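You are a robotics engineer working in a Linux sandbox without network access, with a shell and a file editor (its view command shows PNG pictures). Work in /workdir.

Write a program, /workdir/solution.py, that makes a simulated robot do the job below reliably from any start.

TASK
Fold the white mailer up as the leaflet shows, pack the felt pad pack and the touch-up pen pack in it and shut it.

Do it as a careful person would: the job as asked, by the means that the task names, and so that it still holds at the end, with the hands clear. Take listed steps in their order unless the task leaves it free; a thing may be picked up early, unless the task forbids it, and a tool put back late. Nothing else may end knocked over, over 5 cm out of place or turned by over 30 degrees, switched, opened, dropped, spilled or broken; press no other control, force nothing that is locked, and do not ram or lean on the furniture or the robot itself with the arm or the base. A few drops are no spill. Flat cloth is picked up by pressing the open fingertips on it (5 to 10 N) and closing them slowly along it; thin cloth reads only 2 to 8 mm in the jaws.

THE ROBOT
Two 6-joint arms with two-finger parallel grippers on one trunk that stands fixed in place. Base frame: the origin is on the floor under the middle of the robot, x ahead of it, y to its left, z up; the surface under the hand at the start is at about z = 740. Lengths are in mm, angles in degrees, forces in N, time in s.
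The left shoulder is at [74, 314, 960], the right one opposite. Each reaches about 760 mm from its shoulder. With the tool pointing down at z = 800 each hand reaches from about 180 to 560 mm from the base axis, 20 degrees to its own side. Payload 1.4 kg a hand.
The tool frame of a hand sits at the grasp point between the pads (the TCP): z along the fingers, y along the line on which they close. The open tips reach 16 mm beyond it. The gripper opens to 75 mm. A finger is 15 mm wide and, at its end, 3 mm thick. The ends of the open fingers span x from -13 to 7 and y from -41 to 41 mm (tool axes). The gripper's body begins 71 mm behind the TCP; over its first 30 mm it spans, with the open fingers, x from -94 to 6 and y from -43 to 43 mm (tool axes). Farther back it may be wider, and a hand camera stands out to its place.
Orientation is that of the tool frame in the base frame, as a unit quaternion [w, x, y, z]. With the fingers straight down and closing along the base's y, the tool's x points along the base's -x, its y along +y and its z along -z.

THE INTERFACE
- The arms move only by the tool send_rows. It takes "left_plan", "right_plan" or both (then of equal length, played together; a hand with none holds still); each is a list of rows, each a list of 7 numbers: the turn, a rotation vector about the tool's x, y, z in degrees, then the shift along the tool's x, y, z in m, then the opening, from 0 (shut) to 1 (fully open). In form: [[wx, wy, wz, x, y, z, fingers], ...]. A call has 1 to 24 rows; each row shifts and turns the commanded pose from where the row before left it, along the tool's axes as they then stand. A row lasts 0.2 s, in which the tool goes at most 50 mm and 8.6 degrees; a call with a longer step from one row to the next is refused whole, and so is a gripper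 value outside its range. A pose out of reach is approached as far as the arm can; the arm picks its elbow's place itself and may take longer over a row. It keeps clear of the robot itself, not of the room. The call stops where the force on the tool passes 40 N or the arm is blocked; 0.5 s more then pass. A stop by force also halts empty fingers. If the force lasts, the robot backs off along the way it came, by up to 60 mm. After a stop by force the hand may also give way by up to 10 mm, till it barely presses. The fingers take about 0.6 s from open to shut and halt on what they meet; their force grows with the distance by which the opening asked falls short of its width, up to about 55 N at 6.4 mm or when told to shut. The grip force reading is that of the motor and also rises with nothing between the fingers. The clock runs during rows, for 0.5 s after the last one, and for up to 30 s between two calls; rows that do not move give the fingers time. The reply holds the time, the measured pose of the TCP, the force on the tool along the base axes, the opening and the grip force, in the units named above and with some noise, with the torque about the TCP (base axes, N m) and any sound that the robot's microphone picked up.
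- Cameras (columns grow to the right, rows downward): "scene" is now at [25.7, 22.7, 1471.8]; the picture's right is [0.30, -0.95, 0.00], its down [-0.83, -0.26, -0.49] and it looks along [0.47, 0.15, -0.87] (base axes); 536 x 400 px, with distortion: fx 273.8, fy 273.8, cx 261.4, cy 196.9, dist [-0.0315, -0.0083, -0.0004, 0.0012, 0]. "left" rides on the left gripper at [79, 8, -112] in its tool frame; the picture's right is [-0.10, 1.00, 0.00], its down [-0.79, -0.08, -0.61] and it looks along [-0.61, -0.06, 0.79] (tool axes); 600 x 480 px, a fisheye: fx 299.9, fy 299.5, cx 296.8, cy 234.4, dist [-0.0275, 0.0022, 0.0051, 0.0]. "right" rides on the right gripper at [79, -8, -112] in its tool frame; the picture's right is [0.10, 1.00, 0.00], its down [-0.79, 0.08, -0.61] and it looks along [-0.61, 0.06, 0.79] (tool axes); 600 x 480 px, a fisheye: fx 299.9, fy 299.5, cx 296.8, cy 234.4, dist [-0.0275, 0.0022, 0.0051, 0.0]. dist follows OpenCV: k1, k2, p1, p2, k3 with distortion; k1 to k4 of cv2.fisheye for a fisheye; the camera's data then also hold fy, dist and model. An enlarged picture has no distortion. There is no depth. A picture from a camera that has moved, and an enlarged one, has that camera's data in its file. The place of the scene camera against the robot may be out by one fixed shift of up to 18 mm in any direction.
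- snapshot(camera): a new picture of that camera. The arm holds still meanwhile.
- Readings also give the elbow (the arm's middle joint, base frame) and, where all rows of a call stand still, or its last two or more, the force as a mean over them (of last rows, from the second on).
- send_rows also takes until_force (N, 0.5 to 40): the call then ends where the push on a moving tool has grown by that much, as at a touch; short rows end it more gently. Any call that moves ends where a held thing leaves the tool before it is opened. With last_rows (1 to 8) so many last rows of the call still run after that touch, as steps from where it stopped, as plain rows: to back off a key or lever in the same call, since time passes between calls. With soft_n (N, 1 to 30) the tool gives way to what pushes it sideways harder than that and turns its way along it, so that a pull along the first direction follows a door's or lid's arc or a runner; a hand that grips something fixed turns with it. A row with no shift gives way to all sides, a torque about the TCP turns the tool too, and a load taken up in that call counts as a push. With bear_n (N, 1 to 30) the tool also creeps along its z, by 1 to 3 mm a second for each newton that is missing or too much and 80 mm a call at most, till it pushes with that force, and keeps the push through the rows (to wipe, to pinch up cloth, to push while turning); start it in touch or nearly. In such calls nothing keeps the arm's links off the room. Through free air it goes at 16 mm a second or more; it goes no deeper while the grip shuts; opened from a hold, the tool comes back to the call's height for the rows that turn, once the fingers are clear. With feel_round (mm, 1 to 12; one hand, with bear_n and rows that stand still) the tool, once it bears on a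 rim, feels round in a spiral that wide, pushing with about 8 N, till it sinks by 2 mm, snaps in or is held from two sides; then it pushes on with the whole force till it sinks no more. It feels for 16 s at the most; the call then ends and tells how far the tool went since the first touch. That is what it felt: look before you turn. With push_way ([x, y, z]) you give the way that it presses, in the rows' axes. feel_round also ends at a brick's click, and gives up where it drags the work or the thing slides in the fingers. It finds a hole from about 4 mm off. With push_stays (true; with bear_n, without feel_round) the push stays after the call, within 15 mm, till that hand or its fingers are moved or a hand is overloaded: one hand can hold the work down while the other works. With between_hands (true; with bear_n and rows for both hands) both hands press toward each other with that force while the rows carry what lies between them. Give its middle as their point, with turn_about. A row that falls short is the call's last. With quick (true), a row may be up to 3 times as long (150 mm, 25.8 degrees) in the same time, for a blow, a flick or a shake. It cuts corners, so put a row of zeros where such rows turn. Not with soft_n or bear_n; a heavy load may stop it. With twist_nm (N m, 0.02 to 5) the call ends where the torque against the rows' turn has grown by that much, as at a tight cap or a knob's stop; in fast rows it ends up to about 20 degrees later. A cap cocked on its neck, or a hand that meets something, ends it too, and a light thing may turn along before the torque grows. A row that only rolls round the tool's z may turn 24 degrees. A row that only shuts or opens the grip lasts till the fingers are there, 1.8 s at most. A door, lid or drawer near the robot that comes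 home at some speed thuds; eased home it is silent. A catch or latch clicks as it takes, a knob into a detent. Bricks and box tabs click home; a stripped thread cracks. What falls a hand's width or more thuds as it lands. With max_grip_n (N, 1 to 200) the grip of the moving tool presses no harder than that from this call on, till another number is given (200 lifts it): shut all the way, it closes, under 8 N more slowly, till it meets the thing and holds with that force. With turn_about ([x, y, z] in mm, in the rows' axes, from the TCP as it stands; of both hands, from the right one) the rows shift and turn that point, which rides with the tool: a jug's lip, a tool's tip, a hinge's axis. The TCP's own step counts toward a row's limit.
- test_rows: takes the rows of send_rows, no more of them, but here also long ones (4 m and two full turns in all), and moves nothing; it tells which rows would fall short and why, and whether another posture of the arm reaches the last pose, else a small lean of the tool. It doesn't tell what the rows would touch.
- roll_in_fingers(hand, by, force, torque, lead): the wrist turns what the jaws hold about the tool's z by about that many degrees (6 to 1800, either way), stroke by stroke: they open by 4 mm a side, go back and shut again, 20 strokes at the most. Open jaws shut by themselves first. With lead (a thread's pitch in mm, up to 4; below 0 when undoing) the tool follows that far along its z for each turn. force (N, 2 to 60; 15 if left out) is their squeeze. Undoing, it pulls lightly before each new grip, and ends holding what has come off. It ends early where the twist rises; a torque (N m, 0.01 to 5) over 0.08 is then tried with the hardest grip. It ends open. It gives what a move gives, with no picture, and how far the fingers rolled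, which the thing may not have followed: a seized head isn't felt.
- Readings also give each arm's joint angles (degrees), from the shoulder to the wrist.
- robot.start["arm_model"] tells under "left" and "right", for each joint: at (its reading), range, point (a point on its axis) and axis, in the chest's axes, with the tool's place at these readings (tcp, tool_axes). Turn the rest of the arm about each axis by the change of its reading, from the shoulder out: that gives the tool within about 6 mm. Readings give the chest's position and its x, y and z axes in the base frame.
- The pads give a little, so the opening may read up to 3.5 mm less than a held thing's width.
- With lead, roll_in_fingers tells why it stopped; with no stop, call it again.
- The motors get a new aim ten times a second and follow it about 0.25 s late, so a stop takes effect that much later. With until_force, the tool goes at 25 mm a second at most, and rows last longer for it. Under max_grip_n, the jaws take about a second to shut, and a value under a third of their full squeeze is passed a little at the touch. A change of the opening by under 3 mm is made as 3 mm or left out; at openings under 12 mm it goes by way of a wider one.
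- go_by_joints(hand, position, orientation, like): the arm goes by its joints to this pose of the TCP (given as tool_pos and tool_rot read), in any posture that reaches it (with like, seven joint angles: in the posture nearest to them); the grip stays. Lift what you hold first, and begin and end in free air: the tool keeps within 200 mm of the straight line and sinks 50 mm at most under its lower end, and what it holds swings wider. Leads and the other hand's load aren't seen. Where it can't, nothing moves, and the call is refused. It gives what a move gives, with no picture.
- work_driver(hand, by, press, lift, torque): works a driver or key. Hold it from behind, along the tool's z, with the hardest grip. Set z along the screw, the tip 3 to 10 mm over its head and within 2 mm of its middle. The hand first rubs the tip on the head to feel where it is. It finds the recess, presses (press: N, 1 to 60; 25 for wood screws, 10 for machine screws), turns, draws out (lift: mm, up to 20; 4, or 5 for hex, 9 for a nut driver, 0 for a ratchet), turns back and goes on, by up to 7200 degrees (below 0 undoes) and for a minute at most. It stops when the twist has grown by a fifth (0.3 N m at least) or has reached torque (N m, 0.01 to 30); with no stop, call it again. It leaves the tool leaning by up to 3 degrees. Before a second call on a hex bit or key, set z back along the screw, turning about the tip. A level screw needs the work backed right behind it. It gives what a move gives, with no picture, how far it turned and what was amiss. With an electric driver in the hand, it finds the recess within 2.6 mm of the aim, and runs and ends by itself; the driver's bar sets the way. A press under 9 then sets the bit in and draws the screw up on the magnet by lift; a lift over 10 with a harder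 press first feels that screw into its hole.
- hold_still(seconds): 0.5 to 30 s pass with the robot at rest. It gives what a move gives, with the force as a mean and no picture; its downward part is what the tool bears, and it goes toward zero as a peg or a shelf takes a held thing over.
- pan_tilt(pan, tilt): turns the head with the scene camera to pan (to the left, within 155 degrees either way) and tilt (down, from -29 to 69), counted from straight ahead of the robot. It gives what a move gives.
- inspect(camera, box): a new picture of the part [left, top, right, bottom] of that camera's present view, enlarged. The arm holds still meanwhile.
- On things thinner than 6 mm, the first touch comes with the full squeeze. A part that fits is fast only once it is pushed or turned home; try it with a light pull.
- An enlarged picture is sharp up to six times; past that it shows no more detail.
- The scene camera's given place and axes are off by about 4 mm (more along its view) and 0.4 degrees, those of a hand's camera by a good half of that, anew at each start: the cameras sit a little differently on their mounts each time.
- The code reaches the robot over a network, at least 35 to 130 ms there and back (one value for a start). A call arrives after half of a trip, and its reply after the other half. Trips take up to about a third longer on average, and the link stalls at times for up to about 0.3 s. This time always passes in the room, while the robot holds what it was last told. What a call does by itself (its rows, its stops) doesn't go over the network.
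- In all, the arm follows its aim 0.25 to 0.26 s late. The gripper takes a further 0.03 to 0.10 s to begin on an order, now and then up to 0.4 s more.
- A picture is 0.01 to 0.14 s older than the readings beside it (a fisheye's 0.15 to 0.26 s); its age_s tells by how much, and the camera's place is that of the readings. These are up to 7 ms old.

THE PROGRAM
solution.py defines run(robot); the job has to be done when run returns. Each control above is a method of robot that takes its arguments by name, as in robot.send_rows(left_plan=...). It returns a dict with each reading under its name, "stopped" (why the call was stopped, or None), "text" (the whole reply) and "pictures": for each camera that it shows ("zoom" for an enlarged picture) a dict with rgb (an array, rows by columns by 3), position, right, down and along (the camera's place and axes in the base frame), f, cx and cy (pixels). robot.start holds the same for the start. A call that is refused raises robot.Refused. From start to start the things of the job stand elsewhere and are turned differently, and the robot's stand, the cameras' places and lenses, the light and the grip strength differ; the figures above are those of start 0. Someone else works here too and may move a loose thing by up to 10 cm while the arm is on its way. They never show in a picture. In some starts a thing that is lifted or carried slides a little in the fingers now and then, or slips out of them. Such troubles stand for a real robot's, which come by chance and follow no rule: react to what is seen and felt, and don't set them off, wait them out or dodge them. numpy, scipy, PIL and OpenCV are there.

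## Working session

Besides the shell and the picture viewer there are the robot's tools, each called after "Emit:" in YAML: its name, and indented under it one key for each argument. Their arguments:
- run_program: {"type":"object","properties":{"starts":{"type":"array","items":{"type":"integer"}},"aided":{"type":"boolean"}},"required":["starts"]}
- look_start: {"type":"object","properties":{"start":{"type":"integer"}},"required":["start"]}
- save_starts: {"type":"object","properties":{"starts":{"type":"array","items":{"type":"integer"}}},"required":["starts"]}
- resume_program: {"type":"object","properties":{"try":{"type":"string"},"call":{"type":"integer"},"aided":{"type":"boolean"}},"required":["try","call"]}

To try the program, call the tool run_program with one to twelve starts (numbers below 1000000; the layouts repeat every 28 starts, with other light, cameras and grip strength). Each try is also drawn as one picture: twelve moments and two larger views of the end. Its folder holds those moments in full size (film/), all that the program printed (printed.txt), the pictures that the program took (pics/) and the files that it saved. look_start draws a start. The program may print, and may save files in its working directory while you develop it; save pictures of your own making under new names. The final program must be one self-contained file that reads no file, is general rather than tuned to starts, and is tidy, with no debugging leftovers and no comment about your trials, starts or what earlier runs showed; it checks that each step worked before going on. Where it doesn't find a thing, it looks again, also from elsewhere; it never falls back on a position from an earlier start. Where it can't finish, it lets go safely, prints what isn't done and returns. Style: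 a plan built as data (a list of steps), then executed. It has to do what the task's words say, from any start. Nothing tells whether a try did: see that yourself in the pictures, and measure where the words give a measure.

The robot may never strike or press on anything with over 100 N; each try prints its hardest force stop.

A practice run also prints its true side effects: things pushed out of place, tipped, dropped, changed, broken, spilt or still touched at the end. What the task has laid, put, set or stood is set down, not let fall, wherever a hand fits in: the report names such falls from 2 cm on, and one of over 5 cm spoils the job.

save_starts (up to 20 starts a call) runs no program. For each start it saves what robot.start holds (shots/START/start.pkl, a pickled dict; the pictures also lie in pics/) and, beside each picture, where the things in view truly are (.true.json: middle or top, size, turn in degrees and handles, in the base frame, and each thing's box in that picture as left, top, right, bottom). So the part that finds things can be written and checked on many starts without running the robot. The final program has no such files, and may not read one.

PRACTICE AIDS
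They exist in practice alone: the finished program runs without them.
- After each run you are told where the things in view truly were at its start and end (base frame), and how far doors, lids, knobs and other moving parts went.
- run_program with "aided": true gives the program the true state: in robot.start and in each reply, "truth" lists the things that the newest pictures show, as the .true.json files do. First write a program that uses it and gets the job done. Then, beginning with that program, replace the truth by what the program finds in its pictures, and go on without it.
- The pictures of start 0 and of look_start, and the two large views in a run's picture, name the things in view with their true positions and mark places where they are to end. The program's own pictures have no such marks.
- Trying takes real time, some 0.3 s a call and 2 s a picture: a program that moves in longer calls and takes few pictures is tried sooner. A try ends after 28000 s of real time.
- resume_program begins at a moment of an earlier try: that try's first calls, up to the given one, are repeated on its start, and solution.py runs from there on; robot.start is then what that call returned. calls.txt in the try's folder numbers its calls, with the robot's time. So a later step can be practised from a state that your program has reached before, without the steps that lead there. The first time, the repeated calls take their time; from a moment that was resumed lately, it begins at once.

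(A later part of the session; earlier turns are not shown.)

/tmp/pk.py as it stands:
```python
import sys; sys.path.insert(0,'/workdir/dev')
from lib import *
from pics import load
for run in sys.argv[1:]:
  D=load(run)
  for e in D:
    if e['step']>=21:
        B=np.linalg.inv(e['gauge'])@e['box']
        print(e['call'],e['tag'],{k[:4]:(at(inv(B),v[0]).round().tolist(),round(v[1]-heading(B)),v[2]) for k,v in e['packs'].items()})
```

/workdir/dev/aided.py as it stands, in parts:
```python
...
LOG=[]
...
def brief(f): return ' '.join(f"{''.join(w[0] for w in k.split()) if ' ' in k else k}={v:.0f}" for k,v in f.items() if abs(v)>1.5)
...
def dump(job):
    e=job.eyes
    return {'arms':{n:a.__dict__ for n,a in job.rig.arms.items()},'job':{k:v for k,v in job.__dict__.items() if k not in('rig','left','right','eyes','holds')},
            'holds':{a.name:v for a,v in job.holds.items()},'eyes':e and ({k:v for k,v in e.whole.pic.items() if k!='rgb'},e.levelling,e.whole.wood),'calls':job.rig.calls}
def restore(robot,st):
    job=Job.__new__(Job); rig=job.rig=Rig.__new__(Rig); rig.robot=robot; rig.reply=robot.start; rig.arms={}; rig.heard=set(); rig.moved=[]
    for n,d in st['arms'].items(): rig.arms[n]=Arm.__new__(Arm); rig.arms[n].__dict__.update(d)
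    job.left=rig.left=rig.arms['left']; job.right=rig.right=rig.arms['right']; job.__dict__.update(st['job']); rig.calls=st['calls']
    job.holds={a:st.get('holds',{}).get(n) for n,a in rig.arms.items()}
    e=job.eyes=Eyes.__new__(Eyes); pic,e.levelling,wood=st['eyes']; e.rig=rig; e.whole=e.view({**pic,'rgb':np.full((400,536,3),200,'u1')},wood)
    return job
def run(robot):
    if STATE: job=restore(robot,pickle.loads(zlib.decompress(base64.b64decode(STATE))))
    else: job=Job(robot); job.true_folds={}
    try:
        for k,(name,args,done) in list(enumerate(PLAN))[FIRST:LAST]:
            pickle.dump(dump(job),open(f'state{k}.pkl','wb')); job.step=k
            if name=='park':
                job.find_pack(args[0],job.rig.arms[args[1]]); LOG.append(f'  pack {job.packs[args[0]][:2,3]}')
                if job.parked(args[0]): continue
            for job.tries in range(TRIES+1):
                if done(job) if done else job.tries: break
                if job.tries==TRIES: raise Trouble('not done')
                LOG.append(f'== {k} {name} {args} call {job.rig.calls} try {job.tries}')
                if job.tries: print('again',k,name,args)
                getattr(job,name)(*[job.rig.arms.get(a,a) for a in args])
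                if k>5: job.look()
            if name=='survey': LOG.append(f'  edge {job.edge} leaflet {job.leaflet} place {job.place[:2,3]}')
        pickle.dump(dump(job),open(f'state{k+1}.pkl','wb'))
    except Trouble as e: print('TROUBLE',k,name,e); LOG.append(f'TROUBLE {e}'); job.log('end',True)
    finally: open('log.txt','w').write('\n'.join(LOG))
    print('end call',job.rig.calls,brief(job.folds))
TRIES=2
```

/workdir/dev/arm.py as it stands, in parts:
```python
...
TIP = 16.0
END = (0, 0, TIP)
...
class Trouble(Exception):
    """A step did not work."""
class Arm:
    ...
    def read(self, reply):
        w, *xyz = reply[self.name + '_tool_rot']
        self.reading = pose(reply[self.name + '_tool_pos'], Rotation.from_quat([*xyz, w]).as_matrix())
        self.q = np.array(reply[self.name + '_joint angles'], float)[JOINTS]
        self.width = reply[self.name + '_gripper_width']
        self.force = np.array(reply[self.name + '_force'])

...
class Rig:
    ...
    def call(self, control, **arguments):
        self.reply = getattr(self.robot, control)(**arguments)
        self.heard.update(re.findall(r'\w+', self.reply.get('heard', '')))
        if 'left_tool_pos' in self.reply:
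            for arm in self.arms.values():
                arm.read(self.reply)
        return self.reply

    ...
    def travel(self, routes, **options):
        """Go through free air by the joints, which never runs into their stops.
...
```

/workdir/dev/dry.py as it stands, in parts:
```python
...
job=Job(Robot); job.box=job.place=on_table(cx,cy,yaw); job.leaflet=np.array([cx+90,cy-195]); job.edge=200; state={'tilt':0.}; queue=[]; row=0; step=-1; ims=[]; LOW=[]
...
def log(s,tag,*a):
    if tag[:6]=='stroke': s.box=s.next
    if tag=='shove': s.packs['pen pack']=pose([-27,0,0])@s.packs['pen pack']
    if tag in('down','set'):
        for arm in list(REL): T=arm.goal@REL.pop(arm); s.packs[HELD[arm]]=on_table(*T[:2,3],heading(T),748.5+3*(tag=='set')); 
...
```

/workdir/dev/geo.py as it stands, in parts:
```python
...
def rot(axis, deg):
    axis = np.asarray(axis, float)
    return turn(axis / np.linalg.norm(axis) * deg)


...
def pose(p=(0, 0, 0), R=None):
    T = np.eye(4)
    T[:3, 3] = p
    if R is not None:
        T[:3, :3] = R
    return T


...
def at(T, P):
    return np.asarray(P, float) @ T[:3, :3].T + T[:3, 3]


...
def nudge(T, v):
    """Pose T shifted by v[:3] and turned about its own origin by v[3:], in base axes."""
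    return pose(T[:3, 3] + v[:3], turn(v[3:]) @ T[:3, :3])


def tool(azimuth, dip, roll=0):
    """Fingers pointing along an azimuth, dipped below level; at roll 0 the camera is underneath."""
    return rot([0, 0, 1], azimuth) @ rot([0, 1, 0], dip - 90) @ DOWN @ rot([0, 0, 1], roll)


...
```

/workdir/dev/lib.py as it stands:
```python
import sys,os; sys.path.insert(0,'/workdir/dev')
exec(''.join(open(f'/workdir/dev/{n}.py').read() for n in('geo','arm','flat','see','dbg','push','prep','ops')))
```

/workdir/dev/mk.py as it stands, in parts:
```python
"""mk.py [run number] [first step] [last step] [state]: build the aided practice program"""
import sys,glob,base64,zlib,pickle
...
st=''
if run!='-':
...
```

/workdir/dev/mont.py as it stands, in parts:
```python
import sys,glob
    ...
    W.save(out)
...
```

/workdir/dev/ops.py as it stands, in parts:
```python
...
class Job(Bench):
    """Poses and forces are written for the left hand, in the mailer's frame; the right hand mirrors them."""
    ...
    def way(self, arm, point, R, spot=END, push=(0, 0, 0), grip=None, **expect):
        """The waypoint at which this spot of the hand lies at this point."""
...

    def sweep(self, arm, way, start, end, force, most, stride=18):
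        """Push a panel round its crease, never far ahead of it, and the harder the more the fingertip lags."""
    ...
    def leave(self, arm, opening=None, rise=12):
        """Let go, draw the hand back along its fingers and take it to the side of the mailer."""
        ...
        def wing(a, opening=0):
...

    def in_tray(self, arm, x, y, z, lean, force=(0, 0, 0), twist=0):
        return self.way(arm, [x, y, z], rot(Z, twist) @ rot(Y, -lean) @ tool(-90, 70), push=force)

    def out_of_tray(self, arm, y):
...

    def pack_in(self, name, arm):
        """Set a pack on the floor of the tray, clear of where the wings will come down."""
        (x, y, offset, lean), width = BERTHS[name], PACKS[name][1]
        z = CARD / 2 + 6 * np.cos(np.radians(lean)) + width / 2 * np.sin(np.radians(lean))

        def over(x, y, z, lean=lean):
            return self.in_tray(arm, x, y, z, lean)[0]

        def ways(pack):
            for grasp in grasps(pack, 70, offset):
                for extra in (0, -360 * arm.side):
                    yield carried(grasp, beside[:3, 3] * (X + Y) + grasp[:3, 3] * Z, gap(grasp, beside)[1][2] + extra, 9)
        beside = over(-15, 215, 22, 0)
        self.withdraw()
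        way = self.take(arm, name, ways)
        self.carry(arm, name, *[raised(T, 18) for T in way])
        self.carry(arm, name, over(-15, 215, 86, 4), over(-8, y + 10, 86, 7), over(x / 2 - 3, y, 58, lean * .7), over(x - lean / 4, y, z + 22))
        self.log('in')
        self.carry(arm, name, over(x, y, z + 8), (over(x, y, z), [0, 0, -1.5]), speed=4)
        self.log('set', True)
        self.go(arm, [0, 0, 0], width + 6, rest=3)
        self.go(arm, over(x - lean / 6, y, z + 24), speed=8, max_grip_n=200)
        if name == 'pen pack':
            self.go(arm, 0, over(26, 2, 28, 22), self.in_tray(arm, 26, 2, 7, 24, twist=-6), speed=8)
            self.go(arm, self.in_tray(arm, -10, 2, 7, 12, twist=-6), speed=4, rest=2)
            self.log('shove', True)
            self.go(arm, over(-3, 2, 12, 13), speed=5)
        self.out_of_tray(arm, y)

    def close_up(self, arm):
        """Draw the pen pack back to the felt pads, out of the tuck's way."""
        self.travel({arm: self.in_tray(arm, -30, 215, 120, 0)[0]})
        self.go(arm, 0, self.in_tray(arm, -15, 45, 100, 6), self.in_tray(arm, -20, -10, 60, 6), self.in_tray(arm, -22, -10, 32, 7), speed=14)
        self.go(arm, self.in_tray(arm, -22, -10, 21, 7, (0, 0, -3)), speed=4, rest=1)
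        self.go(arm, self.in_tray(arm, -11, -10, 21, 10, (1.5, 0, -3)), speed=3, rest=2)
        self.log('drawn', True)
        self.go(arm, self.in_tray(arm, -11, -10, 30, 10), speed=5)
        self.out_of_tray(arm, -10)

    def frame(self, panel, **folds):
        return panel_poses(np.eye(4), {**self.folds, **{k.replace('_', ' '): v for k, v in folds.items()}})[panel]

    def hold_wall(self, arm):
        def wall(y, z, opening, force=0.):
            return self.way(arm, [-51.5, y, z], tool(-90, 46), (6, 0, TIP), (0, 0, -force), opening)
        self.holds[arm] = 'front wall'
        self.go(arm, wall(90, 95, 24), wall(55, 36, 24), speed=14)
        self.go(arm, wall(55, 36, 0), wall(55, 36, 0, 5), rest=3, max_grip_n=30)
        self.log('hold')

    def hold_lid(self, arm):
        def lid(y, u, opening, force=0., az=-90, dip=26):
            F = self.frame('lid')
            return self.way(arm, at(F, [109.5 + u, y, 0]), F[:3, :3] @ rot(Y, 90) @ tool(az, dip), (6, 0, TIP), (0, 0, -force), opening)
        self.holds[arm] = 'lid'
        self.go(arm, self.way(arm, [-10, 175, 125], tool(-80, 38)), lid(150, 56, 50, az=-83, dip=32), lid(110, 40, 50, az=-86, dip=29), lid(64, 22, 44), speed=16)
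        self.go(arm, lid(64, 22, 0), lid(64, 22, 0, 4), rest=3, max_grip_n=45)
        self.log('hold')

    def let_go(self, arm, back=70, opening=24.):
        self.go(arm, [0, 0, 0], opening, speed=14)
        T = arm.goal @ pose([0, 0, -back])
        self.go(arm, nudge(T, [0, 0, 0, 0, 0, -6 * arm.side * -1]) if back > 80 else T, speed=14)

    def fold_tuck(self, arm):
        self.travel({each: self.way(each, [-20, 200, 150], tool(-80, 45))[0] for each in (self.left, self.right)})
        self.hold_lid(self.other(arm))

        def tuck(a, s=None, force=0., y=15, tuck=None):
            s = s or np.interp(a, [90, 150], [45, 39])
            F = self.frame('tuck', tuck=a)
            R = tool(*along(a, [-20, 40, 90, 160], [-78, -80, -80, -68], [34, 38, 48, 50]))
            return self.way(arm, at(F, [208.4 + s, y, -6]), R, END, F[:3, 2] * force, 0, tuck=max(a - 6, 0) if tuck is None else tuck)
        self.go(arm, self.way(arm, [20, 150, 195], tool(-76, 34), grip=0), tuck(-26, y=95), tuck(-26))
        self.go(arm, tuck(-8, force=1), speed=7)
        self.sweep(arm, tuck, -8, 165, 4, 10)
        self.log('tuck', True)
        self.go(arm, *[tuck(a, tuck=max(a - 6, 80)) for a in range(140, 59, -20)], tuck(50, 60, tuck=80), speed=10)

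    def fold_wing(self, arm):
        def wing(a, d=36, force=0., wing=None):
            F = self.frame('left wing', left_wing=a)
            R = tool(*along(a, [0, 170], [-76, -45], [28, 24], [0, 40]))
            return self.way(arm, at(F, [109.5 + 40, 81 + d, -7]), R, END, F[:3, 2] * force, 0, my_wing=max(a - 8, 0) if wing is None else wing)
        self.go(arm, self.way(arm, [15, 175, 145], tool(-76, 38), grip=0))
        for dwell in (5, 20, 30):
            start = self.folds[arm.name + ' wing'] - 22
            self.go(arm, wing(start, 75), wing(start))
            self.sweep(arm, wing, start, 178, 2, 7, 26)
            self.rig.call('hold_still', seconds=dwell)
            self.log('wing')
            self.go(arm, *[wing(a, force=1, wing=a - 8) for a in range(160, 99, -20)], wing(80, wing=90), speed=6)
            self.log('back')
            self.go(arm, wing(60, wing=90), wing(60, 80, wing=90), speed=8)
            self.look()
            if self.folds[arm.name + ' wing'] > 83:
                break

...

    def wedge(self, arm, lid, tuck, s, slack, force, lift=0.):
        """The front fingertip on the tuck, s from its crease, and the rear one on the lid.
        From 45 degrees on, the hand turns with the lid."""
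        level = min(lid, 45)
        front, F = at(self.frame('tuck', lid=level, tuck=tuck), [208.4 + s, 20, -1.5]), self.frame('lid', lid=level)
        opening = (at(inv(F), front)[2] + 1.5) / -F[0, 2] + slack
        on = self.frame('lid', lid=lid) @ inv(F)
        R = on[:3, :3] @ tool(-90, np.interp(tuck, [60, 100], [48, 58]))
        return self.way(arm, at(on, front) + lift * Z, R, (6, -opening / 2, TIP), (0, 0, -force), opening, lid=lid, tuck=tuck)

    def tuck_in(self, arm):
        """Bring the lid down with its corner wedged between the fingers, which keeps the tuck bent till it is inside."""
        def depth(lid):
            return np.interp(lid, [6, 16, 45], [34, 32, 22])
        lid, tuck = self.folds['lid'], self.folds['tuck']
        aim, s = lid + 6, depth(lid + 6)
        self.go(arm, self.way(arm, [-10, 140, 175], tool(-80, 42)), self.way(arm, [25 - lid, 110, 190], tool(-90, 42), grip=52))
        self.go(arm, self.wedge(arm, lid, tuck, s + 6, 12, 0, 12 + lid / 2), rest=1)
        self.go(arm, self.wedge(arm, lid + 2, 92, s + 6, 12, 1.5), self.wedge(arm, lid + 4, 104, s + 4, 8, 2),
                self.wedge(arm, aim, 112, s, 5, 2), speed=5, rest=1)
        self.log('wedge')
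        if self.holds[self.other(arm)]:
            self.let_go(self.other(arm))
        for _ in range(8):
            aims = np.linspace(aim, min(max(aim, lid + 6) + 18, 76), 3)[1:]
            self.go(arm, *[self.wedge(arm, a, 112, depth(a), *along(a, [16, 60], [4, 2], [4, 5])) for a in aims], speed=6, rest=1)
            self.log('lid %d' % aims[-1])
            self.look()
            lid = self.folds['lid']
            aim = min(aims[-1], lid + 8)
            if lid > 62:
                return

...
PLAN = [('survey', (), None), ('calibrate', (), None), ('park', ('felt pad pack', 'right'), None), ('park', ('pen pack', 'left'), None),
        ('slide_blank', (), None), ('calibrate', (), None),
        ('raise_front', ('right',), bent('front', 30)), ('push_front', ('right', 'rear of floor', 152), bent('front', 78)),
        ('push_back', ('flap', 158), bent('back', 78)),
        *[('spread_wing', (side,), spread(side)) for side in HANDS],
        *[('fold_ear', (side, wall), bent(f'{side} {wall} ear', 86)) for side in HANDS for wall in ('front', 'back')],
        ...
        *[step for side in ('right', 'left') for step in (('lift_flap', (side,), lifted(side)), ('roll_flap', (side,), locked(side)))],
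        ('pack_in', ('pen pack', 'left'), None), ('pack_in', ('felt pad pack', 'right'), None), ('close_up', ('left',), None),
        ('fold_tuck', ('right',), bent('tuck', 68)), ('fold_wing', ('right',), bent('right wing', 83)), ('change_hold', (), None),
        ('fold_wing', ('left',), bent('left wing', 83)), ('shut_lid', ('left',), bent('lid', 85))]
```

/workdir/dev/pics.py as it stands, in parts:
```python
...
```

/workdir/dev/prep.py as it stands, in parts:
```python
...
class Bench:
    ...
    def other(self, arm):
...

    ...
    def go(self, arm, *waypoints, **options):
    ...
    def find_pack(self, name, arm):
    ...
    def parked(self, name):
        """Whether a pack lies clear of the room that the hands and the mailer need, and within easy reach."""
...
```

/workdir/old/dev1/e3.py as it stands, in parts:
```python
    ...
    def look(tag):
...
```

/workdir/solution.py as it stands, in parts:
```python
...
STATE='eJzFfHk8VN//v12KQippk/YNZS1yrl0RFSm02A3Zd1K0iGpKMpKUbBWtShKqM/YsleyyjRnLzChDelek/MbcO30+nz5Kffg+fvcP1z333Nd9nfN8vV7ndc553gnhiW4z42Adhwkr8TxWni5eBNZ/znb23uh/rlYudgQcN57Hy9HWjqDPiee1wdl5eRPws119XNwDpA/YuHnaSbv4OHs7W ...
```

```bash
cd /workdir/dev; sed -n '/== 17/,/== 21/p' ../runs/080*/log.txt | grep -v '  look'| cut -c1-110; python /tmp/pk.py 80 | sed -n '2p;6p'; grep -c "out of reach" ../runs/080*/log.txt
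```

```text
== 17 lift_flap ('right',) call 350 try 0
  355 held: back=88 @452,80,741 | l[-10  26  -3]w0
  360 touch: @453,80,741 | r[ -23 -171    3]w75
  361 lift: ri=13 ro=9 rt=14 | r[ -23 -161   45]w75
  362 lift: ri=14 ro=2 rt=47 | r[ -23 -140   58]w75
== 18 roll_flap ('right',) call 364 try 0
  365 under: ri=3 ro=3 rt=26 | r[  -2 -182    9]w0
  367 up: ri=5 ro=85 rt=30 | r[ -3 -86  84]w0
  368 open: ri=8 ro=91 rt=41 | r[ -1 -86  75]w46
  370 over: ri=11 rt=78 | r[ -2 -77  55]w52
  372 down: rbe=94 rfe=94 ri=52 ro=90 rt=98 | r[  0 -79  27]w27
  373 pinch: rbe=92 rfe=91 ri=62 | r[  0 -81  27]w20
  374 rock: rbe=89 rfe=89 ri=96 ro=89 rt=75 | r[  2 -87  30]w14
  375 pull: back=87 rbe=90 rfe=90 ri=111 ro=90 rt=70 | r[  0 -87  31]w9
  376 push: ri=108 rt=72 | r[ -2 -89  25]w9
    377 {'heard': 'click'} None
  377 push: back=88 front=88 ri=100 rt=80 | r[ -6 -92  21]w9
== 19 lift_flap ('left',) call 383 try 0
  388 held: ri=99 | r[ -9 -27  -4]w0
  393 touch:  | l[-20 173   2]w75
  394 lift: li=13 lo=7 lt=13 | l[-20 162  43]w75
  395 lift: lt=7 | l[-25 133  56]w75
== 19 lift_flap ('left',) call 397 try 1
  401 touch:  | l[-19 176   2]w75
  402 lift: li=12 lo=5 lt=25 | l[-19 158  42]w75
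  403 lift: li=14 lo=7 lt=43 | l[-20 140  57]w75
== 20 roll_flap ('left',) call 405 try 0
  406 under: li=4 lo=3 lt=22 | l[  0 184   6]w0
  408 up: li=6 lo=85 lt=28 | l[-1 87 81]w0
  409 open: lfe=95 li=10 lo=90 lt=38 | l[ 0 89 73]w46
  411 over: li=12 lo=91 lt=80 | l[-1 80 53]w52
  413 down: back=89 lbe=92 lfe=92 li=54 lo=90 lt=98 | l[ 1 80 24]w27
  414 pinch: lbe=90 lfe=90 li=63 lo=89 | l[ 1 83 24]w20
  415 rock: lbe=89 lfe=89 li=94 lt=77 @453,81,741 | l[ 2 87 27]w15
  416 pull: lbe=90 lfe=90 li=110 lo=90 lt=70 | l[ 1 89 28]w9
  417 push: li=101 lt=80 | l[-2 91 23]w9
    418 {'heard': 'click'} None
  418 push: front=89 li=98 lt=82 rbe=89 rfe=89 | l[-6 93 19]w9
== 21 pack_in ('pen pack', 'left') call 424 try 0
444 shove {'felt': ([-115.0, -392.0, 7.0], -52, 0), 'touc': ([-26.0, 7.0, 10.0], 87, 0)}
469 drawn {'felt': ([21.0, -23.0, 10.0], 91, 0), 'touc': ([-26.0, 6.0, 11.0], 87, 3)}
0
```

```bash
cd /workdir/dev; grep -h "drawn\|shove" ../runs/080*/log.txt ../runs/077*/log.txt | cut -c1-110; python /tmp/pk.py 80 | sed -n '5,7p'; python pics.py 80 469 473 s:.8
```

```text
  444 shove:  | l[-7  2  7]w0
  469 drawn: @459,81,741 y7 | l[-9 -9 20]w0
  459 shove: lfe=90 @454,80,741 | l[-7  4  8]w0
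  484 drawn: @455,80,741 | l[-9  7 21]w0
464 look {'felt': ([20.0, -24.0, 10.0], 91, 0), 'touc': ([-27.0, 7.0, 10.0], 87, 0)}
469 drawn {'felt': ([21.0, -23.0, 10.0], 91, 0), 'touc': ([-26.0, 6.0, 11.0], 87, 3)}
473 look {'felt': ([21.0, -23.0, 10.0], 90, 0), 'touc': ([-26.0, 6.0, 10.0], 86, 0)}
```

```bash
cd /workdir/dev; python - <<'E'
s=open('ops.py').read()
a=s.index("    def close_up("); b=s.index("    def frame(")
s=s[:a]+s[b:]
s=s.replace(" ('close_up', ('left',), None),","")
a=s.index("    def in_tray("); b=s.index("    def pack_in(")
s=s[:a]+s[b:]
s=s.replace("""        def over(x, y, z, lean=lean):
            return self.in_tray(arm, x, y, z, lean)[0]""","""        def over(x, y, z, lean=lean, twist=0):
            return self.way(arm, [x, y, z], rot(Z, twist) @ rot(Y, -lean) @ tool(-90, 70))[0]""")
s=s.replace("self.in_tray(arm, 26, 2, 7, 24, twist=-6)","over(26, 2, 7, 24, -6)").replace("self.in_tray(arm, -10, 2, 7, 12, twist=-6)","over(-9, 2, 7, 12, -6)")
s=s.replace("        self.out_of_tray(arm, y)\n","        self.go(arm, over(-4, y, 70, 12), over(-15, y + 40, 100, 8), over(-30, 215, 120, 0), speed=10)\n")
a=s.index("    def hold_wall("); b=s.index("        def tuck(a")
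s=s[:a]+'''    def hold_wall(self, arm):
        def wall(y, z, opening, force=0.):
            return self.way(arm, [-51.5, y, z], tool(-90, 46), (6, 0, TIP), (0, 0, -force), opening)
        if self.holds[self.other(arm)]:
            self.let_go(self.other(arm))
            self.look()
        if self.holds[arm] != 'front wall':
            self.holds[arm] = 'front wall'
            self.go(arm, wall(150, 120, 24), wall(90, 95, 24), wall(55, 36, 24), speed=14)
            self.go(arm, wall(55, 36, 0), wall(55, 36, 0, 5), rest=3, max_grip_n=30)
            self.log('hold')
            self.look()

    def hold_lid(self, arm):
        def lid(y, u, opening, force=0., az=-90, dip=26):
            F = self.frame('lid')
            return self.way(arm, at(F, [109.5 + u, y, 0]), F[:3, :3] @ rot(Y, 90) @ tool(az, dip), (6, 0, TIP), (0, 0, -force), opening)
        if self.holds[arm] != 'lid':
            self.travel({each: self.way(each, [-20, 200, 150], tool(-80, 45))[0] for each in self.holds})
            self.holds[arm] = 'lid'
            self.go(arm, self.way(arm, [-10, 175, 125], tool(-80, 38)), lid(150, 56, 50, az=-83, dip=32), lid(110, 40, 50, az=-86, dip=29),
                    lid(64, 22, 44), speed=16)
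            self.go(arm, lid(64, 22, 0), lid(64, 22, 0, 4), rest=3, max_grip_n=45)
            self.log('hold')
            self.look()

    def let_go(self, arm):
        """Open the fingers that pinch the lid or the front wall, and draw them back."""
        lid, self.holds[arm] = self.holds[arm] == 'lid', None
        self.go(arm, [0, 0, 0], 44 if lid else 24, speed=14)
        self.go(arm, nudge(arm.goal @ pose([0, 0, -85 if lid else -70]), [0, 0, 0, 0, 0, 6 * arm.side * lid]), speed=14)

    def fold_tuck(self, arm):
        self.hold_lid(self.other(arm))

'''+s[b:]
s=s.replace("""        self.go(arm, self.way(arm, [20, 150, 195], tool(-76, 34), grip=0), tuck(-26, y=95), tuck(-26))
        self.go(arm, tuck(-8, force=1), speed=7)
        self.sweep(arm, tuck, -8, 165, 4, 10)
        self.log('tuck', True)
""","""        start = self.folds['tuck'] - 8
        self.go(arm, self.way(arm, [20, 150, 195], tool(-76, 34), grip=0), tuck(start - 18, y=95), tuck(start - 18))
        self.go(arm, tuck(start, force=1), speed=7)
        self.sweep(arm, tuck, start, 165, 4, 10)
        self.log('tuck', True)
        if self.tries:
            self.rig.call('hold_still', seconds=10 * self.tries)
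""")
a=s.index("        self.go(arm, self.way(arm, [15, 175, 145]"); b=s.index("    def wedge(")
s=s[:a]+'''        (self.hold_lid if arm is self.right else self.hold_wall)(self.other(arm))
        start = self.folds[arm.name + ' wing'] - 22
        self.go(arm, self.way(arm, [15, 175, 145], tool(-76, 38), grip=0), wing(start, 75), wing(start))
        self.sweep(arm, wing, start, 178, 2, 7, 26)
        self.rig.call('hold_still', seconds=min(30, 5 + 15 * self.tries))
        self.log('wing')
        self.go(arm, *[wing(a, force=1, wing=a - 8) for a in range(160, 99, -20)], wing(80, wing=90), speed=6)
        self.log('back')
        self.go(arm, wing(60, wing=90), wing(60, 80, wing=90), speed=8)

    def recover(self):
        """After a mishap, take both hands off whatever they touch."""
        for arm in self.holds:
            if np.linalg.norm(at(arm.now, END) - self.box[:3, 3]) < 270:
                self.leave(arm, 30 if arm.grip < arm.width - 1.5 else None)
            self.holds[arm] = None

'''+s[b:]
s=s.replace(" ('change_hold', (), None),","")
s=s.replace("""        aim, s = lid + 6, depth(lid + 6)
""","""        aim, s = lid + 6, depth(lid + 6)
        if lid < 10:
            self.hold_wall(self.other(arm))
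""")
open('ops.py','w').write(s)

s=open('aided.py').read()
a=s.index("def run(robot)")
s=s[:a]+'''def run(robot):
    if STATE: job=restore(robot,pickle.loads(zlib.decompress(base64.b64decode(STATE))))
    else: job=Job(robot); job.true_folds={}
    try:
        for k,(name,args,done) in list(enumerate(PLAN))[FIRST:LAST]:
            pickle.dump(dump(job),open(f'state{k}.pkl','wb')); job.step=k
            if name=='park':
                job.find_pack(args[0],job.rig.arms[args[1]]); LOG.append(f'  pack {job.packs[args[0]][:2,3]}')
                if job.parked(args[0]): continue
            ok=False
            for job.tries in range(TRIES+1):
                if done(job) if done else ok: break
                if job.tries==TRIES: raise Trouble('not done')
                LOG.append(f'== {k} {name} {args} call {job.rig.calls} try {job.tries}')
                if job.tries: print('again',k,name,args)
                try: getattr(job,name)(*[job.rig.arms.get(a,a) for a in args]); ok=True
                except Trouble as e:
                    print('trouble',k,name,str(e)[:90]); LOG.append(f'trouble {e}'); job.log('trouble',k>5); job.recover()
                if k>5: job.look()
            if name=='survey': LOG.append(f'  edge {job.edge} leaflet {job.leaflet} place {job.place[:2,3]}')
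        pickle.dump(dump(job),open(f'state{k+1}.pkl','wb'))
    except Trouble as e: print('TROUBLE',k,name,e); LOG.append(f'TROUBLE {e}'); job.log('end',True)
    finally: open('log.txt','w').write('\\n'.join(LOG))
    print('end call',job.rig.calls,brief(job.folds))
TRIES=3
'''
open('aided.py','w').write(s)
E
python dry.py 21 30 440 50 0 l:3; python mk.py
```

```text
21 pack_in ('pen pack', 'left') row 1691
   o304 rows 1830-1835: Lcarriage-/front:3@1832 
   o308 rows 1849-1859: Lfinger-/front:0@1857 
   o310 rows 1860-1861: Lcarriage-/front:3@1860 
22 pack_in ('felt pad pack', 'right') row 1891
   o302 rows 1975-1981: Rtip+/pen:-1@1980 
   o304 rows 1982-1988: Rtip+/pen:-3@1985 
   o305 rows 1989-1992: Rtip+/pen:-2@1989 
23 fold_tuck ('right',) row 2016
   o349 rows 2027-2041: Lbody/left wing:3@2041 
   o349 rows 2042-2047: Lcarriage-/left wing:-2@2043 Lfinger-/lid:-2@2043 
   o357 rows 2048-2060: Rfinger+/tuck:3@2060 
   o358 rows 2061-2063: Rfinger+/tuck:1@2061 
   o359 rows 2064-2067: Rtip+/tuck:-4@2065 
   o359 rows 2068-2071: Rtip+/tuck:-4@2070 
   o359 rows 2072-2074: Rtip+/tuck:-4@2073 
   o359 rows 2075-2077: Rtip+/tuck:-3@2075 
24 fold_wing ('right',) row 2107
   o372 rows 2108-2123: Rfinger+/right wing:-0@2123 
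   o373 rows 2124-2127: Rtip+/right wing:-6@2125 
   o373 rows 2128-2131: Rtip+/right wing:-4@2130 
   o373 rows 2132-2135: Rtip+/right wing:-5@2133 
   o373 rows 2136-2139: Rtip+/right wing:-4@2136 
   o373 rows 2140-2143: Rtip+/right wing:-3@2140 
   o373 rows 2152-2154: Rfinger-/tuck:0@2153 
25 fold_wing ('left',) row 2177
   o370 rows 2178-2180: Lcarriage-/left wing:-2@2178 Lfinger-/lid:-2@2178 
   o370 rows 2203-2207: Rtip+/front:-6@2203 
   o372 rows 2208-2218: Lfinger-/left wing:-0@2218 
   o373 rows 2219-2222: Ltip-/left wing:-6@2220 
   o373 rows 2223-2226: Ltip-/left wing:-4@2225 
   o373 rows 2227-2230: Ltip-/left wing:-5@2228 
   o373 rows 2231-2234: Ltip-/left wing:-4@2231 
   o373 rows 2247-2249: Lfinger+/tuck:0@2248 
26 shut_lid ('left',) row 2272
   o429 rows 2298-2299: Rtip+/front:-6@2298 
```

Emit:
run_program:
  starts: [1,2,3,4]
  aided: true

```text
start 1: the program ran to its end; ended at 1221 s after 755 calls; force stops 0; side effects: none; picture: runs/081_start1/film.png
truly, at the start (base frame, mm): white mailer middle [542.0, 71.0, 741.0], turned 142.0 degrees; felt pad pack middle [510.0, -299.0, 748.0], turned 133.0 degrees; white mailer inside top [540.0, 67.0, 743.0], turned 142.0 degrees; touch-up pen pack middle [498.0, 348.0, 748.0], turned 124.0 degrees; white mailer tuck flap middle [396.0, -113.0, 741.0], turned to -0.0 degrees (shut 90.0, open 0.0); white mailer right lid wing middle [362.0, 10.0, 741.0], turned to 0.0 degrees (shut 90.0, open 0.0); white mailer lid middle [443.0, -54.0, 741.0], turned to -0.0 degrees (shut 90.0, open 0.0); white mailer left lid wing middle [523.0, -119.0, 741.0], turned to 0.0 degrees (shut 90.0, open 0.0); white mailer right back ear middle [405.0, 79.0, 741.0], turned to 0.0 degrees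 (shut 90.0, open 0.0); white mailer back wall middle [492.0, 7.0, 741.0], turned to -0.0 degrees (shut 90.0, open 0.0); white mailer left back ear middle [581.0, -61.0, 741.0], turned to 0.0 degrees (shut 90.0, open 0.0); white mailer right outer wall middle [446.0, 147.0, 741.0], turned to -0.0 degrees (shut 90.0, open 0.0); white mailer right wall top middle [421.0, 167.0, 741.0], turned to -0.0 degrees (shut 90.0, open 0.0); white mailer right inner wall middle [396.0, 186.0, 741.0], turned to -0.0 degrees (shut 90.0, open 0.0); white mailer left outer wall middle [638.0, -6.0, 741.0], turned to -0.0 degrees (shut 90.0, open 0.0); white mailer left wall top middle [663.0, -26.0, 741.0], turned to -0.0 degrees (shut 90.0, open 0.0)
truly, at the end (base frame, mm): white mailer middle [419.0, 4.0, 741.0], turned -77.0 degrees; touch-up pen pack middle [391.0, 2.0, 751.0], turned 95.0 degrees; white mailer left wall top middle [399.0, 92.0, 800.0], turned to 81.6 degrees (shut 90.0, open 0.0); white mailer left lid wing middle [398.0, 81.0, 811.0], turned to 96.9 degrees (shut 90.0, open 0.0); white mailer right wall top middle [439.0, -84.0, 800.0], turned to 79.0 degrees (shut 90.0, open 0.0); white mailer left outer wall middle [398.0, 95.0, 771.0], turned to 89.6 degrees (shut 90.0, open 0.0); white mailer left front ear middle [371.0, 85.0, 769.0], turned to 89.5 degrees (shut 90.0, open 0.0); white mailer right lid wing middle [434.0, -76.0, 811.0], turned to 93.7 degrees (shut 90.0, open 0.0); white mailer left inner wall middle [400.0, 88.0, 772.0], turned to 97.6 degrees (shut 90.0, open 0.0); white mailer right outer wall middle [440.0, -87.0, 771.0], turned to 89.6 degrees (shut 90.0, open 0.0); white mailer right inner wall middle [438.0, -81.0, 773.0], turned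 to 100.2 degrees (shut 90.0, open 0.0); white mailer tuck flap middle [365.0, -8.0, 848.0], turned to 55.9 degrees (shut 90.0, open 0.0); white mailer lid middle [428.0, 6.0, 828.0], turned to 53.3 degrees (shut 90.0, open 0.0); white mailer front wall middle [369.0, -8.0, 770.0], turned to 91.2 degrees (shut 90.0, open 0.0); white mailer back wall middle [468.0, 15.0, 771.0], turned to 91.3 degrees (shut 90.0, open 0.0); mailer leaflet middle [717.0, -421.0, 873.0], turned -92.0 degrees
truly, parts that move: white mailer tuck flap turns from 90 (shut) to 0 (open) degrees: -0 at the start, -0 to 151.2 on the way, 55.9 at the end; white mailer right lid wing turns from 90 (shut) to 0 (open) degrees: 0 at the start, 0 to 160.2 on the way, 93.7 at the end; white mailer lid turns from 90 (shut) to 0 (open) degrees: -0 at the start, -2.8 to 87.1 on the way, 53.3 at the end; white mailer left lid wing turns from 90 (shut) to 0 (open) degrees: 0 at the start, -0.2 to 165.6 on the way, 96.9 at the end; white mailer right back ear turns from 90 (shut) to 0 (open) degrees: 0 at the start, -19.7 to 172 on the way, 89.4 at the end; white mailer back wall turns from 90 (shut) to 0 (open) degrees: -0 at the start, -0 to 144.8 on the way, 91.3 at the end; white mailer left back ear turns from 90 (shut) to 0 (open) degrees: 0 at the start, -19.7 to 172 on the way, 89.4 at the end; white mailer right outer wall turns from 90 (shut) to 0 (open) degrees: -0 at the start, -0.1 to 90.6 on the way, 89.6 at the end
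again 26 shut_lid ('left',)
again 26 shut_lid ('left',)
TROUBLE 26 shut_lid not done
end call 755 front=91 back=91 lid=53 tuck=56 lfe=90 lbe=89 lw=97 lo=90 lt=82 li=98 rfe=90 rbe=89 rw=94 ro=90 rt=79 ri=100

start 2: the program ran to its end; ended at 1126 s after 637 calls; force stops 0; side effects: none; picture: runs/081_start2/film.png
truly, at the start (base frame, mm): white mailer middle [473.0, 109.0, 741.0], turned 153.0 degrees; felt pad pack middle [327.0, -202.0, 748.0], turned 114.0 degrees; white mailer inside top [471.0, 105.0, 743.0], turned 153.0 degrees; touch-up pen pack middle [601.0, 351.0, 748.0], turned -141.0 degrees; white mailer tuck flap middle [364.0, -100.0, 741.0], turned to -0.0 degrees (shut 90.0, open 0.0); white mailer lid middle [399.0, -33.0, 741.0], turned to -0.0 degrees (shut 90.0, open 0.0); white mailer right lid wing middle [307.0, 14.0, 741.0], turned to 0.0 degrees (shut 90.0, open 0.0); white mailer left lid wing middle [490.0, -81.0, 741.0], turned to 0.0 degrees (shut 90.0, open 0.0); white mailer back wall middle [435.0, 37.0, 741.0], turned to -0.0 degrees (shut 90.0, open 0.0); white mailer right back ear middle [336.0, 90.0, 741.0], turned to 0.0 degrees (shut 90.0, open 0.0); white mailer left back ear middle [536.0, -13.0, 741.0], turned to 0.0 degrees (shut 90.0, open 0.0); white mailer right outer wall middle [364.0, 165.0, 741.0], turned to -0.0 degrees (shut 90.0, open 0.0); white mailer right wall top middle [335.0, 180.0, 741.0], turned to -0.0 degrees (shut 90.0, open 0.0); white mailer right inner wall middle [307.0, 194.0, 741.0], turned to -0.0 degrees (shut 90.0, open 0.0); white mailer left outer wall middle [581.0, 52.0, 741.0], turned to -0.0 degrees (shut 90.0, open 0.0); white mailer left wall top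 middle [610.0, 37.0, 741.0], turned to -0.0 degrees (shut 90.0, open 0.0)
truly, at the end (base frame, mm): white mailer middle [437.0, 94.0, 741.0], turned -71.0 degrees; touch-up pen pack middle [424.0, 88.0, 751.0], turned 109.0 degrees; white mailer left wall top middle [407.0, 179.0, 800.0], turned to 81.8 degrees (shut 90.0, open 0.0); white mailer right wall top middle [467.0, 9.0, 800.0], turned to 79.8 degrees (shut 90.0, open 0.0); white mailer left lid wing middle [408.0, 168.0, 812.0], turned to 96.1 degrees (shut 90.0, open 0.0); white mailer right lid wing middle [461.0, 17.0, 812.0], turned to 94.5 degrees (shut 90.0, open 0.0); white mailer left front ear middle [380.0, 169.0, 769.0], turned to 89.5 degrees (shut 90.0, open 0.0); white mailer left outer wall middle [406.0, 182.0, 771.0], turned to 89.6 degrees (shut 90.0, open 0.0); white mailer right outer wall middle [468.0, 6.0, 771.0], turned to 89.6 degrees (shut 90.0, open 0.0); white mailer left inner wall middle [408.0, 175.0, 772.0], turned to 97.4 degrees (shut 90.0, open 0.0); white mailer right inner wall middle [465.0, 12.0, 773.0], turned to 99.3 degrees (shut 90.0, open 0.0); white mailer tuck flap middle [385.0, 76.0, 855.0], turned to 43.0 degrees (shut 90.0, open 0.0); white mailer lid middle [447.0, 97.0, 829.0], turned to 53.0 degrees (shut 90.0, open 0.0); white mailer front wall middle [389.0, 77.0, 770.0], turned to 90.7 degrees (shut 90.0, open 0.0); white mailer back wall middle [485.0, 111.0, 771.0], turned to 90.9 degrees (shut 90.0, open 0.0); mailer leaflet middle [690.0, -348.0, 873.0], turned -89.0 degrees
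truly, parts that move: white mailer tuck flap turns from 90 (shut) to 0 (open) degrees: -0 at the start, -0 to 159.6 on the way, 43 at the end; white mailer lid turns from 90 (shut) to 0 (open) degrees: -0 at the start, -3.7 to 88.4 on the way, 53 at the end; white mailer right lid wing turns from 90 (shut) to 0 (open) degrees: 0 at the start, 0 to 161.2 on the way, 94.5 at the end; white mailer left lid wing turns from 90 (shut) to 0 (open) degrees: 0 at the start, -0.2 to 164.6 on the way, 96.1 at the end; white mailer back wall turns from 90 (shut) to 0 (open) degrees: -0 at the start, -0 to 146.5 on the way, 90.9 at the end; white mailer right back ear turns from 90 (shut) to 0 (open) degrees: 0 at the start, -24.4 to 172 on the way, 89.6 at the end; white mailer left back ear turns from 90 (shut) to 0 (open) degrees: 0 at the start, -24.4 to 171.4 on the way, 89.5 at the end; white mailer right outer wall turns from 90 (shut) to 0 (open) degrees: -0 at the start, -0.1 to 90.6 on the way, 89.6 at the end
again 19 lift_flap ('left',)
again 26 shut_lid ('left',)
again 26 shut_lid ('left',)
TROUBLE 26 shut_lid not done
end call 637 front=91 back=91 lid=53 tuck=43 lfe=90 lbe=90 lw=96 lo=90 lt=82 li=97 rfe=90 rbe=90 rw=94 ro=90 rt=80 ri=99

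start 3: the program ran to its end; ended at 1190 s after 750 calls; force stops 0; side effects: none; picture: runs/081_start3/film.png
truly, at the start (base frame, mm): white mailer middle [491.0, -15.0, 741.0], turned -90.0 degrees; felt pad pack middle [324.0, -464.0, 748.0], turned 105.0 degrees; white mailer inside top [495.0, -15.0, 743.0], turned -90.0 degrees; touch-up pen pack middle [476.0, 286.0, 748.0], turned -143.0 degrees; white mailer left front ear middle [413.0, 98.0, 741.0], turned to -0.0 degrees (shut 90.0, open 0.0); white mailer right front ear middle [411.0, -127.0, 741.0], turned to -0.0 degrees (shut 90.0, open 0.0); white mailer right inner wall middle [490.0, -201.0, 741.0], turned to -0.0 degrees (shut 90.0, open 0.0); white mailer right wall top middle [490.0, -170.0, 741.0], turned to -0.0 degrees (shut 90.0, open 0.0); white mailer front wall middle [411.0, -15.0, 741.0], turned to 0.0 degrees (shut 90.0, open 0.0); white mailer right outer wall middle [490.0, -138.0, 741.0], turned to -0.0 degrees (shut 90.0, open 0.0); white mailer left outer wall middle [492.0, 107.0, 741.0], turned to -0.0 degrees (shut 90.0, open 0.0); white mailer left wall top middle [492.0, 140.0, 741.0], turned to -0.0 degrees (shut 90.0, open 0.0); white mailer left inner wall middle [492.0, 171.0, 741.0], turned to -0.0 degrees (shut 90.0, open 0.0); white mailer right back ear middle [569.0, -128.0, 741.0], turned to 0.0 degrees (shut 90.0, open 0.0); white mailer left back ear middle [571.0, 97.0, 741.0], turned to 0.0 degrees (shut 90.0, open 0.0); white mailer back wall middle [572.0, -16.0, 741.0], turned to -0.0 degrees (shut 90.0, open 0.0)
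truly, at the end (base frame, mm): white mailer middle [342.0, 24.0, 741.0], turned -72.0 degrees; touch-up pen pack middle [312.0, 13.0, 751.0], turned 107.0 degrees; white mailer right wall top middle [370.0, -62.0, 800.0], turned to 83.5 degrees (shut 90.0, open 0.0); white mailer left wall top middle [314.0, 110.0, 800.0], turned to 83.3 degrees (shut 90.0, open 0.0); white mailer right lid wing middle [364.0, -54.0, 812.0], turned to 93.3 degrees (shut 90.0, open 0.0); white mailer left lid wing middle [315.0, 99.0, 812.0], turned to 95.8 degrees (shut 90.0, open 0.0); white mailer right outer wall middle [371.0, -65.0, 771.0], turned to 89.6 degrees (shut 90.0, open 0.0); white mailer left front ear middle [287.0, 101.0, 769.0], turned to 89.5 degrees (shut 90.0, open 0.0); white mailer left outer wall middle [313.0, 113.0, 771.0], turned to 89.6 degrees (shut 90.0, open 0.0); white mailer right inner wall middle [369.0, -58.0, 772.0], turned to 95.7 degrees (shut 90.0, open 0.0); white mailer left inner wall middle [315.0, 106.0, 772.0], turned to 95.9 degrees (shut 90.0, open 0.0); white mailer tuck flap middle [290.0, 7.0, 848.0], turned to 57.5 degrees (shut 90.0, open 0.0); white mailer lid middle [351.0, 27.0, 829.0], turned to 53.3 degrees (shut 90.0, open 0.0); white mailer front wall middle [293.0, 8.0, 770.0], turned to 90.7 degrees (shut 90.0, open 0.0); white mailer back wall middle [390.0, 40.0, 771.0], turned to 91.1 degrees (shut 90.0, open 0.0); mailer leaflet middle [655.0, -448.0, 873.0], turned -87.0 degrees
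truly, parts that move: white mailer left front ear turns from 90 (shut) to 0 (open) degrees: -0 at the start, -25.1 to 172 on the way, 89.5 at the end; white mailer right front ear turns from 90 (shut) to 0 (open) degrees: -0 at the start, -25.1 to 172 on the way, 89.5 at the end; white mailer right inner wall turns from 90 (shut) to 0 (open) degrees: -0 at the start, -0 to 110.2 on the way, 95.7 at the end; white mailer right wall top turns from 90 (shut) to 0 (open) degrees: -0 at the start, -0 to 98 on the way, 83.5 at the end; white mailer front wall turns from 90 (shut) to 0 (open) degrees: 0 at the start, 0 to 145.3 on the way, 90.7 at the end; white mailer right outer wall turns from 90 (shut) to 0 (open) degrees: -0 at the start, -0.1 to 90.6 on the way, 89.6 at the end; white mailer left outer wall turns from 90 (shut) to 0 (open) degrees: -0 at the start, -0 to 90.6 on the way, 89.6 at the end; white mailer left wall top turns from 90 (shut) to 0 (open) degrees: -0 at the start, -0.4 to 98.5 on the way, 83.3 at the end
again 19 lift_flap ('left',)
again 26 shut_lid ('left',)
again 26 shut_lid ('left',)
TROUBLE 26 shut_lid not done
end call 750 front=91 back=91 lid=53 tuck=58 lfe=90 lbe=89 lw=96 lo=90 lt=83 li=96 rfe=89 rbe=89 rw=93 ro=90 rt=84 ri=96

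start 4: the program ran to its end; ended at 602 s after 365 calls; force stops 0; side effects: ck box is still touched; picture: runs/081_start4/film.png
truly, at the start (base frame, mm): white mailer middle [335.0, 17.0, 741.0], turned 24.0 degrees; felt pad pack middle [380.0, -391.0, 748.0], turned 9.0 degrees; white mailer inside top [334.0, 21.0, 743.0], turned 24.0 degrees; touch-up pen pack middle [485.0, 346.0, 748.0], turned 169.0 degrees; white mailer right lid wing middle [365.0, 205.0, 741.0], turned to 0.0 degrees (shut 90.0, open 0.0); white mailer right back ear middle [406.0, 135.0, 741.0], turned to 0.0 degrees (shut 90.0, open 0.0); white mailer lid middle [271.0, 163.0, 741.0], turned to -0.0 degrees (shut 90.0, open 0.0); white mailer back wall middle [303.0, 91.0, 741.0], turned to -0.0 degrees (shut 90.0, open 0.0); white mailer tuck flap middle [241.0, 232.0, 741.0], turned to -0.0 degrees (shut 90.0, open 0.0); white mailer right outer wall middle [447.0, 66.0, 741.0], turned to -0.0 degrees (shut 90.0, open 0.0); white mailer right wall top middle [477.0, 79.0, 741.0], turned to -0.0 degrees (shut 90.0, open 0.0); white mailer left front ear middle [264.0, -100.0, 741.0], turned to -0.0 degrees (shut 90.0, open 0.0); white mailer right inner wall middle [506.0, 92.0, 741.0], turned to -0.0 degrees (shut 90.0, open 0.0); white mailer front wall middle [367.0, -56.0, 741.0], turned to 0.0 degrees (shut 90.0, open 0.0); white mailer left lid wing middle [177.0, 122.0, 741.0], turned to 0.0 degrees (shut 90.0, open 0.0); white mailer left outer wall middle [223.0, -32.0, 741.0], turned to -0.0 degrees (shut 90.0, open 0.0)
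truly, at the end (base frame, mm): white mailer middle [432.0, 38.0, 741.0], turned -70.0 degrees; felt pad pack middle [380.0, -391.0, 748.0], turned 9.0 degrees; white mailer inside top [436.0, 39.0, 743.0], turned -70.0 degrees; touch-up pen pack middle [417.0, 441.0, 748.0], turned 169.0 degrees; white mailer front wall middle [381.0, 20.0, 770.0], turned to 84.4 degrees (shut 90.0, open 0.0); white mailer back wall middle [484.0, 56.0, 770.0], turned to 82.6 degrees (shut 90.0, open 0.0); white mailer right outer wall middle [473.0, -77.0, 741.0], turned to 0.0 degrees (shut 90.0, open 0.0); white mailer right front ear middle [416.0, -87.0, 769.0], turned to -5.3 degrees (shut 90.0, open 0.0); white mailer right back ear middle [525.0, -48.0, 768.0], turned to -9.1 degrees (shut 90.0, open 0.0); white mailer lid middle [493.0, 60.0, 849.0], turned to 0.7 degrees (shut 90.0, open 0.0); white mailer right wall top middle [484.0, -108.0, 742.0], turned to 1.1 degrees (shut 90.0, open 0.0); white mailer right lid wing middle [527.0, -38.0, 849.0], turned to 0.3 degrees (shut 90.0, open 0.0); white mailer right inner wall middle [494.0, -138.0, 742.0], turned to 0.1 degrees (shut 90.0, open 0.0); white mailer left front ear middle [341.0, 125.0, 769.0], turned to -5.3 degrees (shut 90.0, open 0.0); white mailer left outer wall middle [391.0, 153.0, 741.0], turned to -0.0 degrees (shut 90.0, open 0.0); white mailer left back ear middle [450.0, 163.0, 768.0], turned to -9.1 degrees (shut 90.0, open 0.0)
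truly, parts that move: white mailer right lid wing turns from 90 (shut) to 0 (open) degrees: 0 at the start, 0 to 0.3 on the way, 0.3 at the end; white mailer right back ear turns from 90 (shut) to 0 (open) degrees: 0 at the start, -21 to 0.1 on the way, -9.1 at the end; white mailer lid turns from 90 (shut) to 0 (open) degrees: -0 at the start, -0 to 3.6 on the way, 0.7 at the end; white mailer back wall turns from 90 (shut) to 0 (open) degrees: -0 at the start, -0 to 145.3 on the way, 82.6 at the end; white mailer tuck flap turns from 90 (shut) to 0 (open) degrees: -0 at the start, -0 to -0 on the way, -0 at the end; white mailer right outer wall turns from 90 (shut) to 0 (open) degrees: -0 at the start, -0 to 0.7 on the way, 0 at the end; white mailer right wall top turns from 90 (shut) to 0 (open) degrees: -0 at the start, -0 to 1.5 on the way, 1.1 at the end; white mailer left front ear turns from 90 (shut) to 0 (open) degrees: -0 at the start, -16.5 to -0 on the way, -5.3 at the end
again 8 push_back ('flap', 158)
again 11 fold_ear ('left', 'front')
again 11 fold_ear ('left', 'front')
TROUBLE 11 fold_ear not done
end call 365 front=84 back=83 lfe=-5 lbe=-9 rfe=-5 rbe=-9
```

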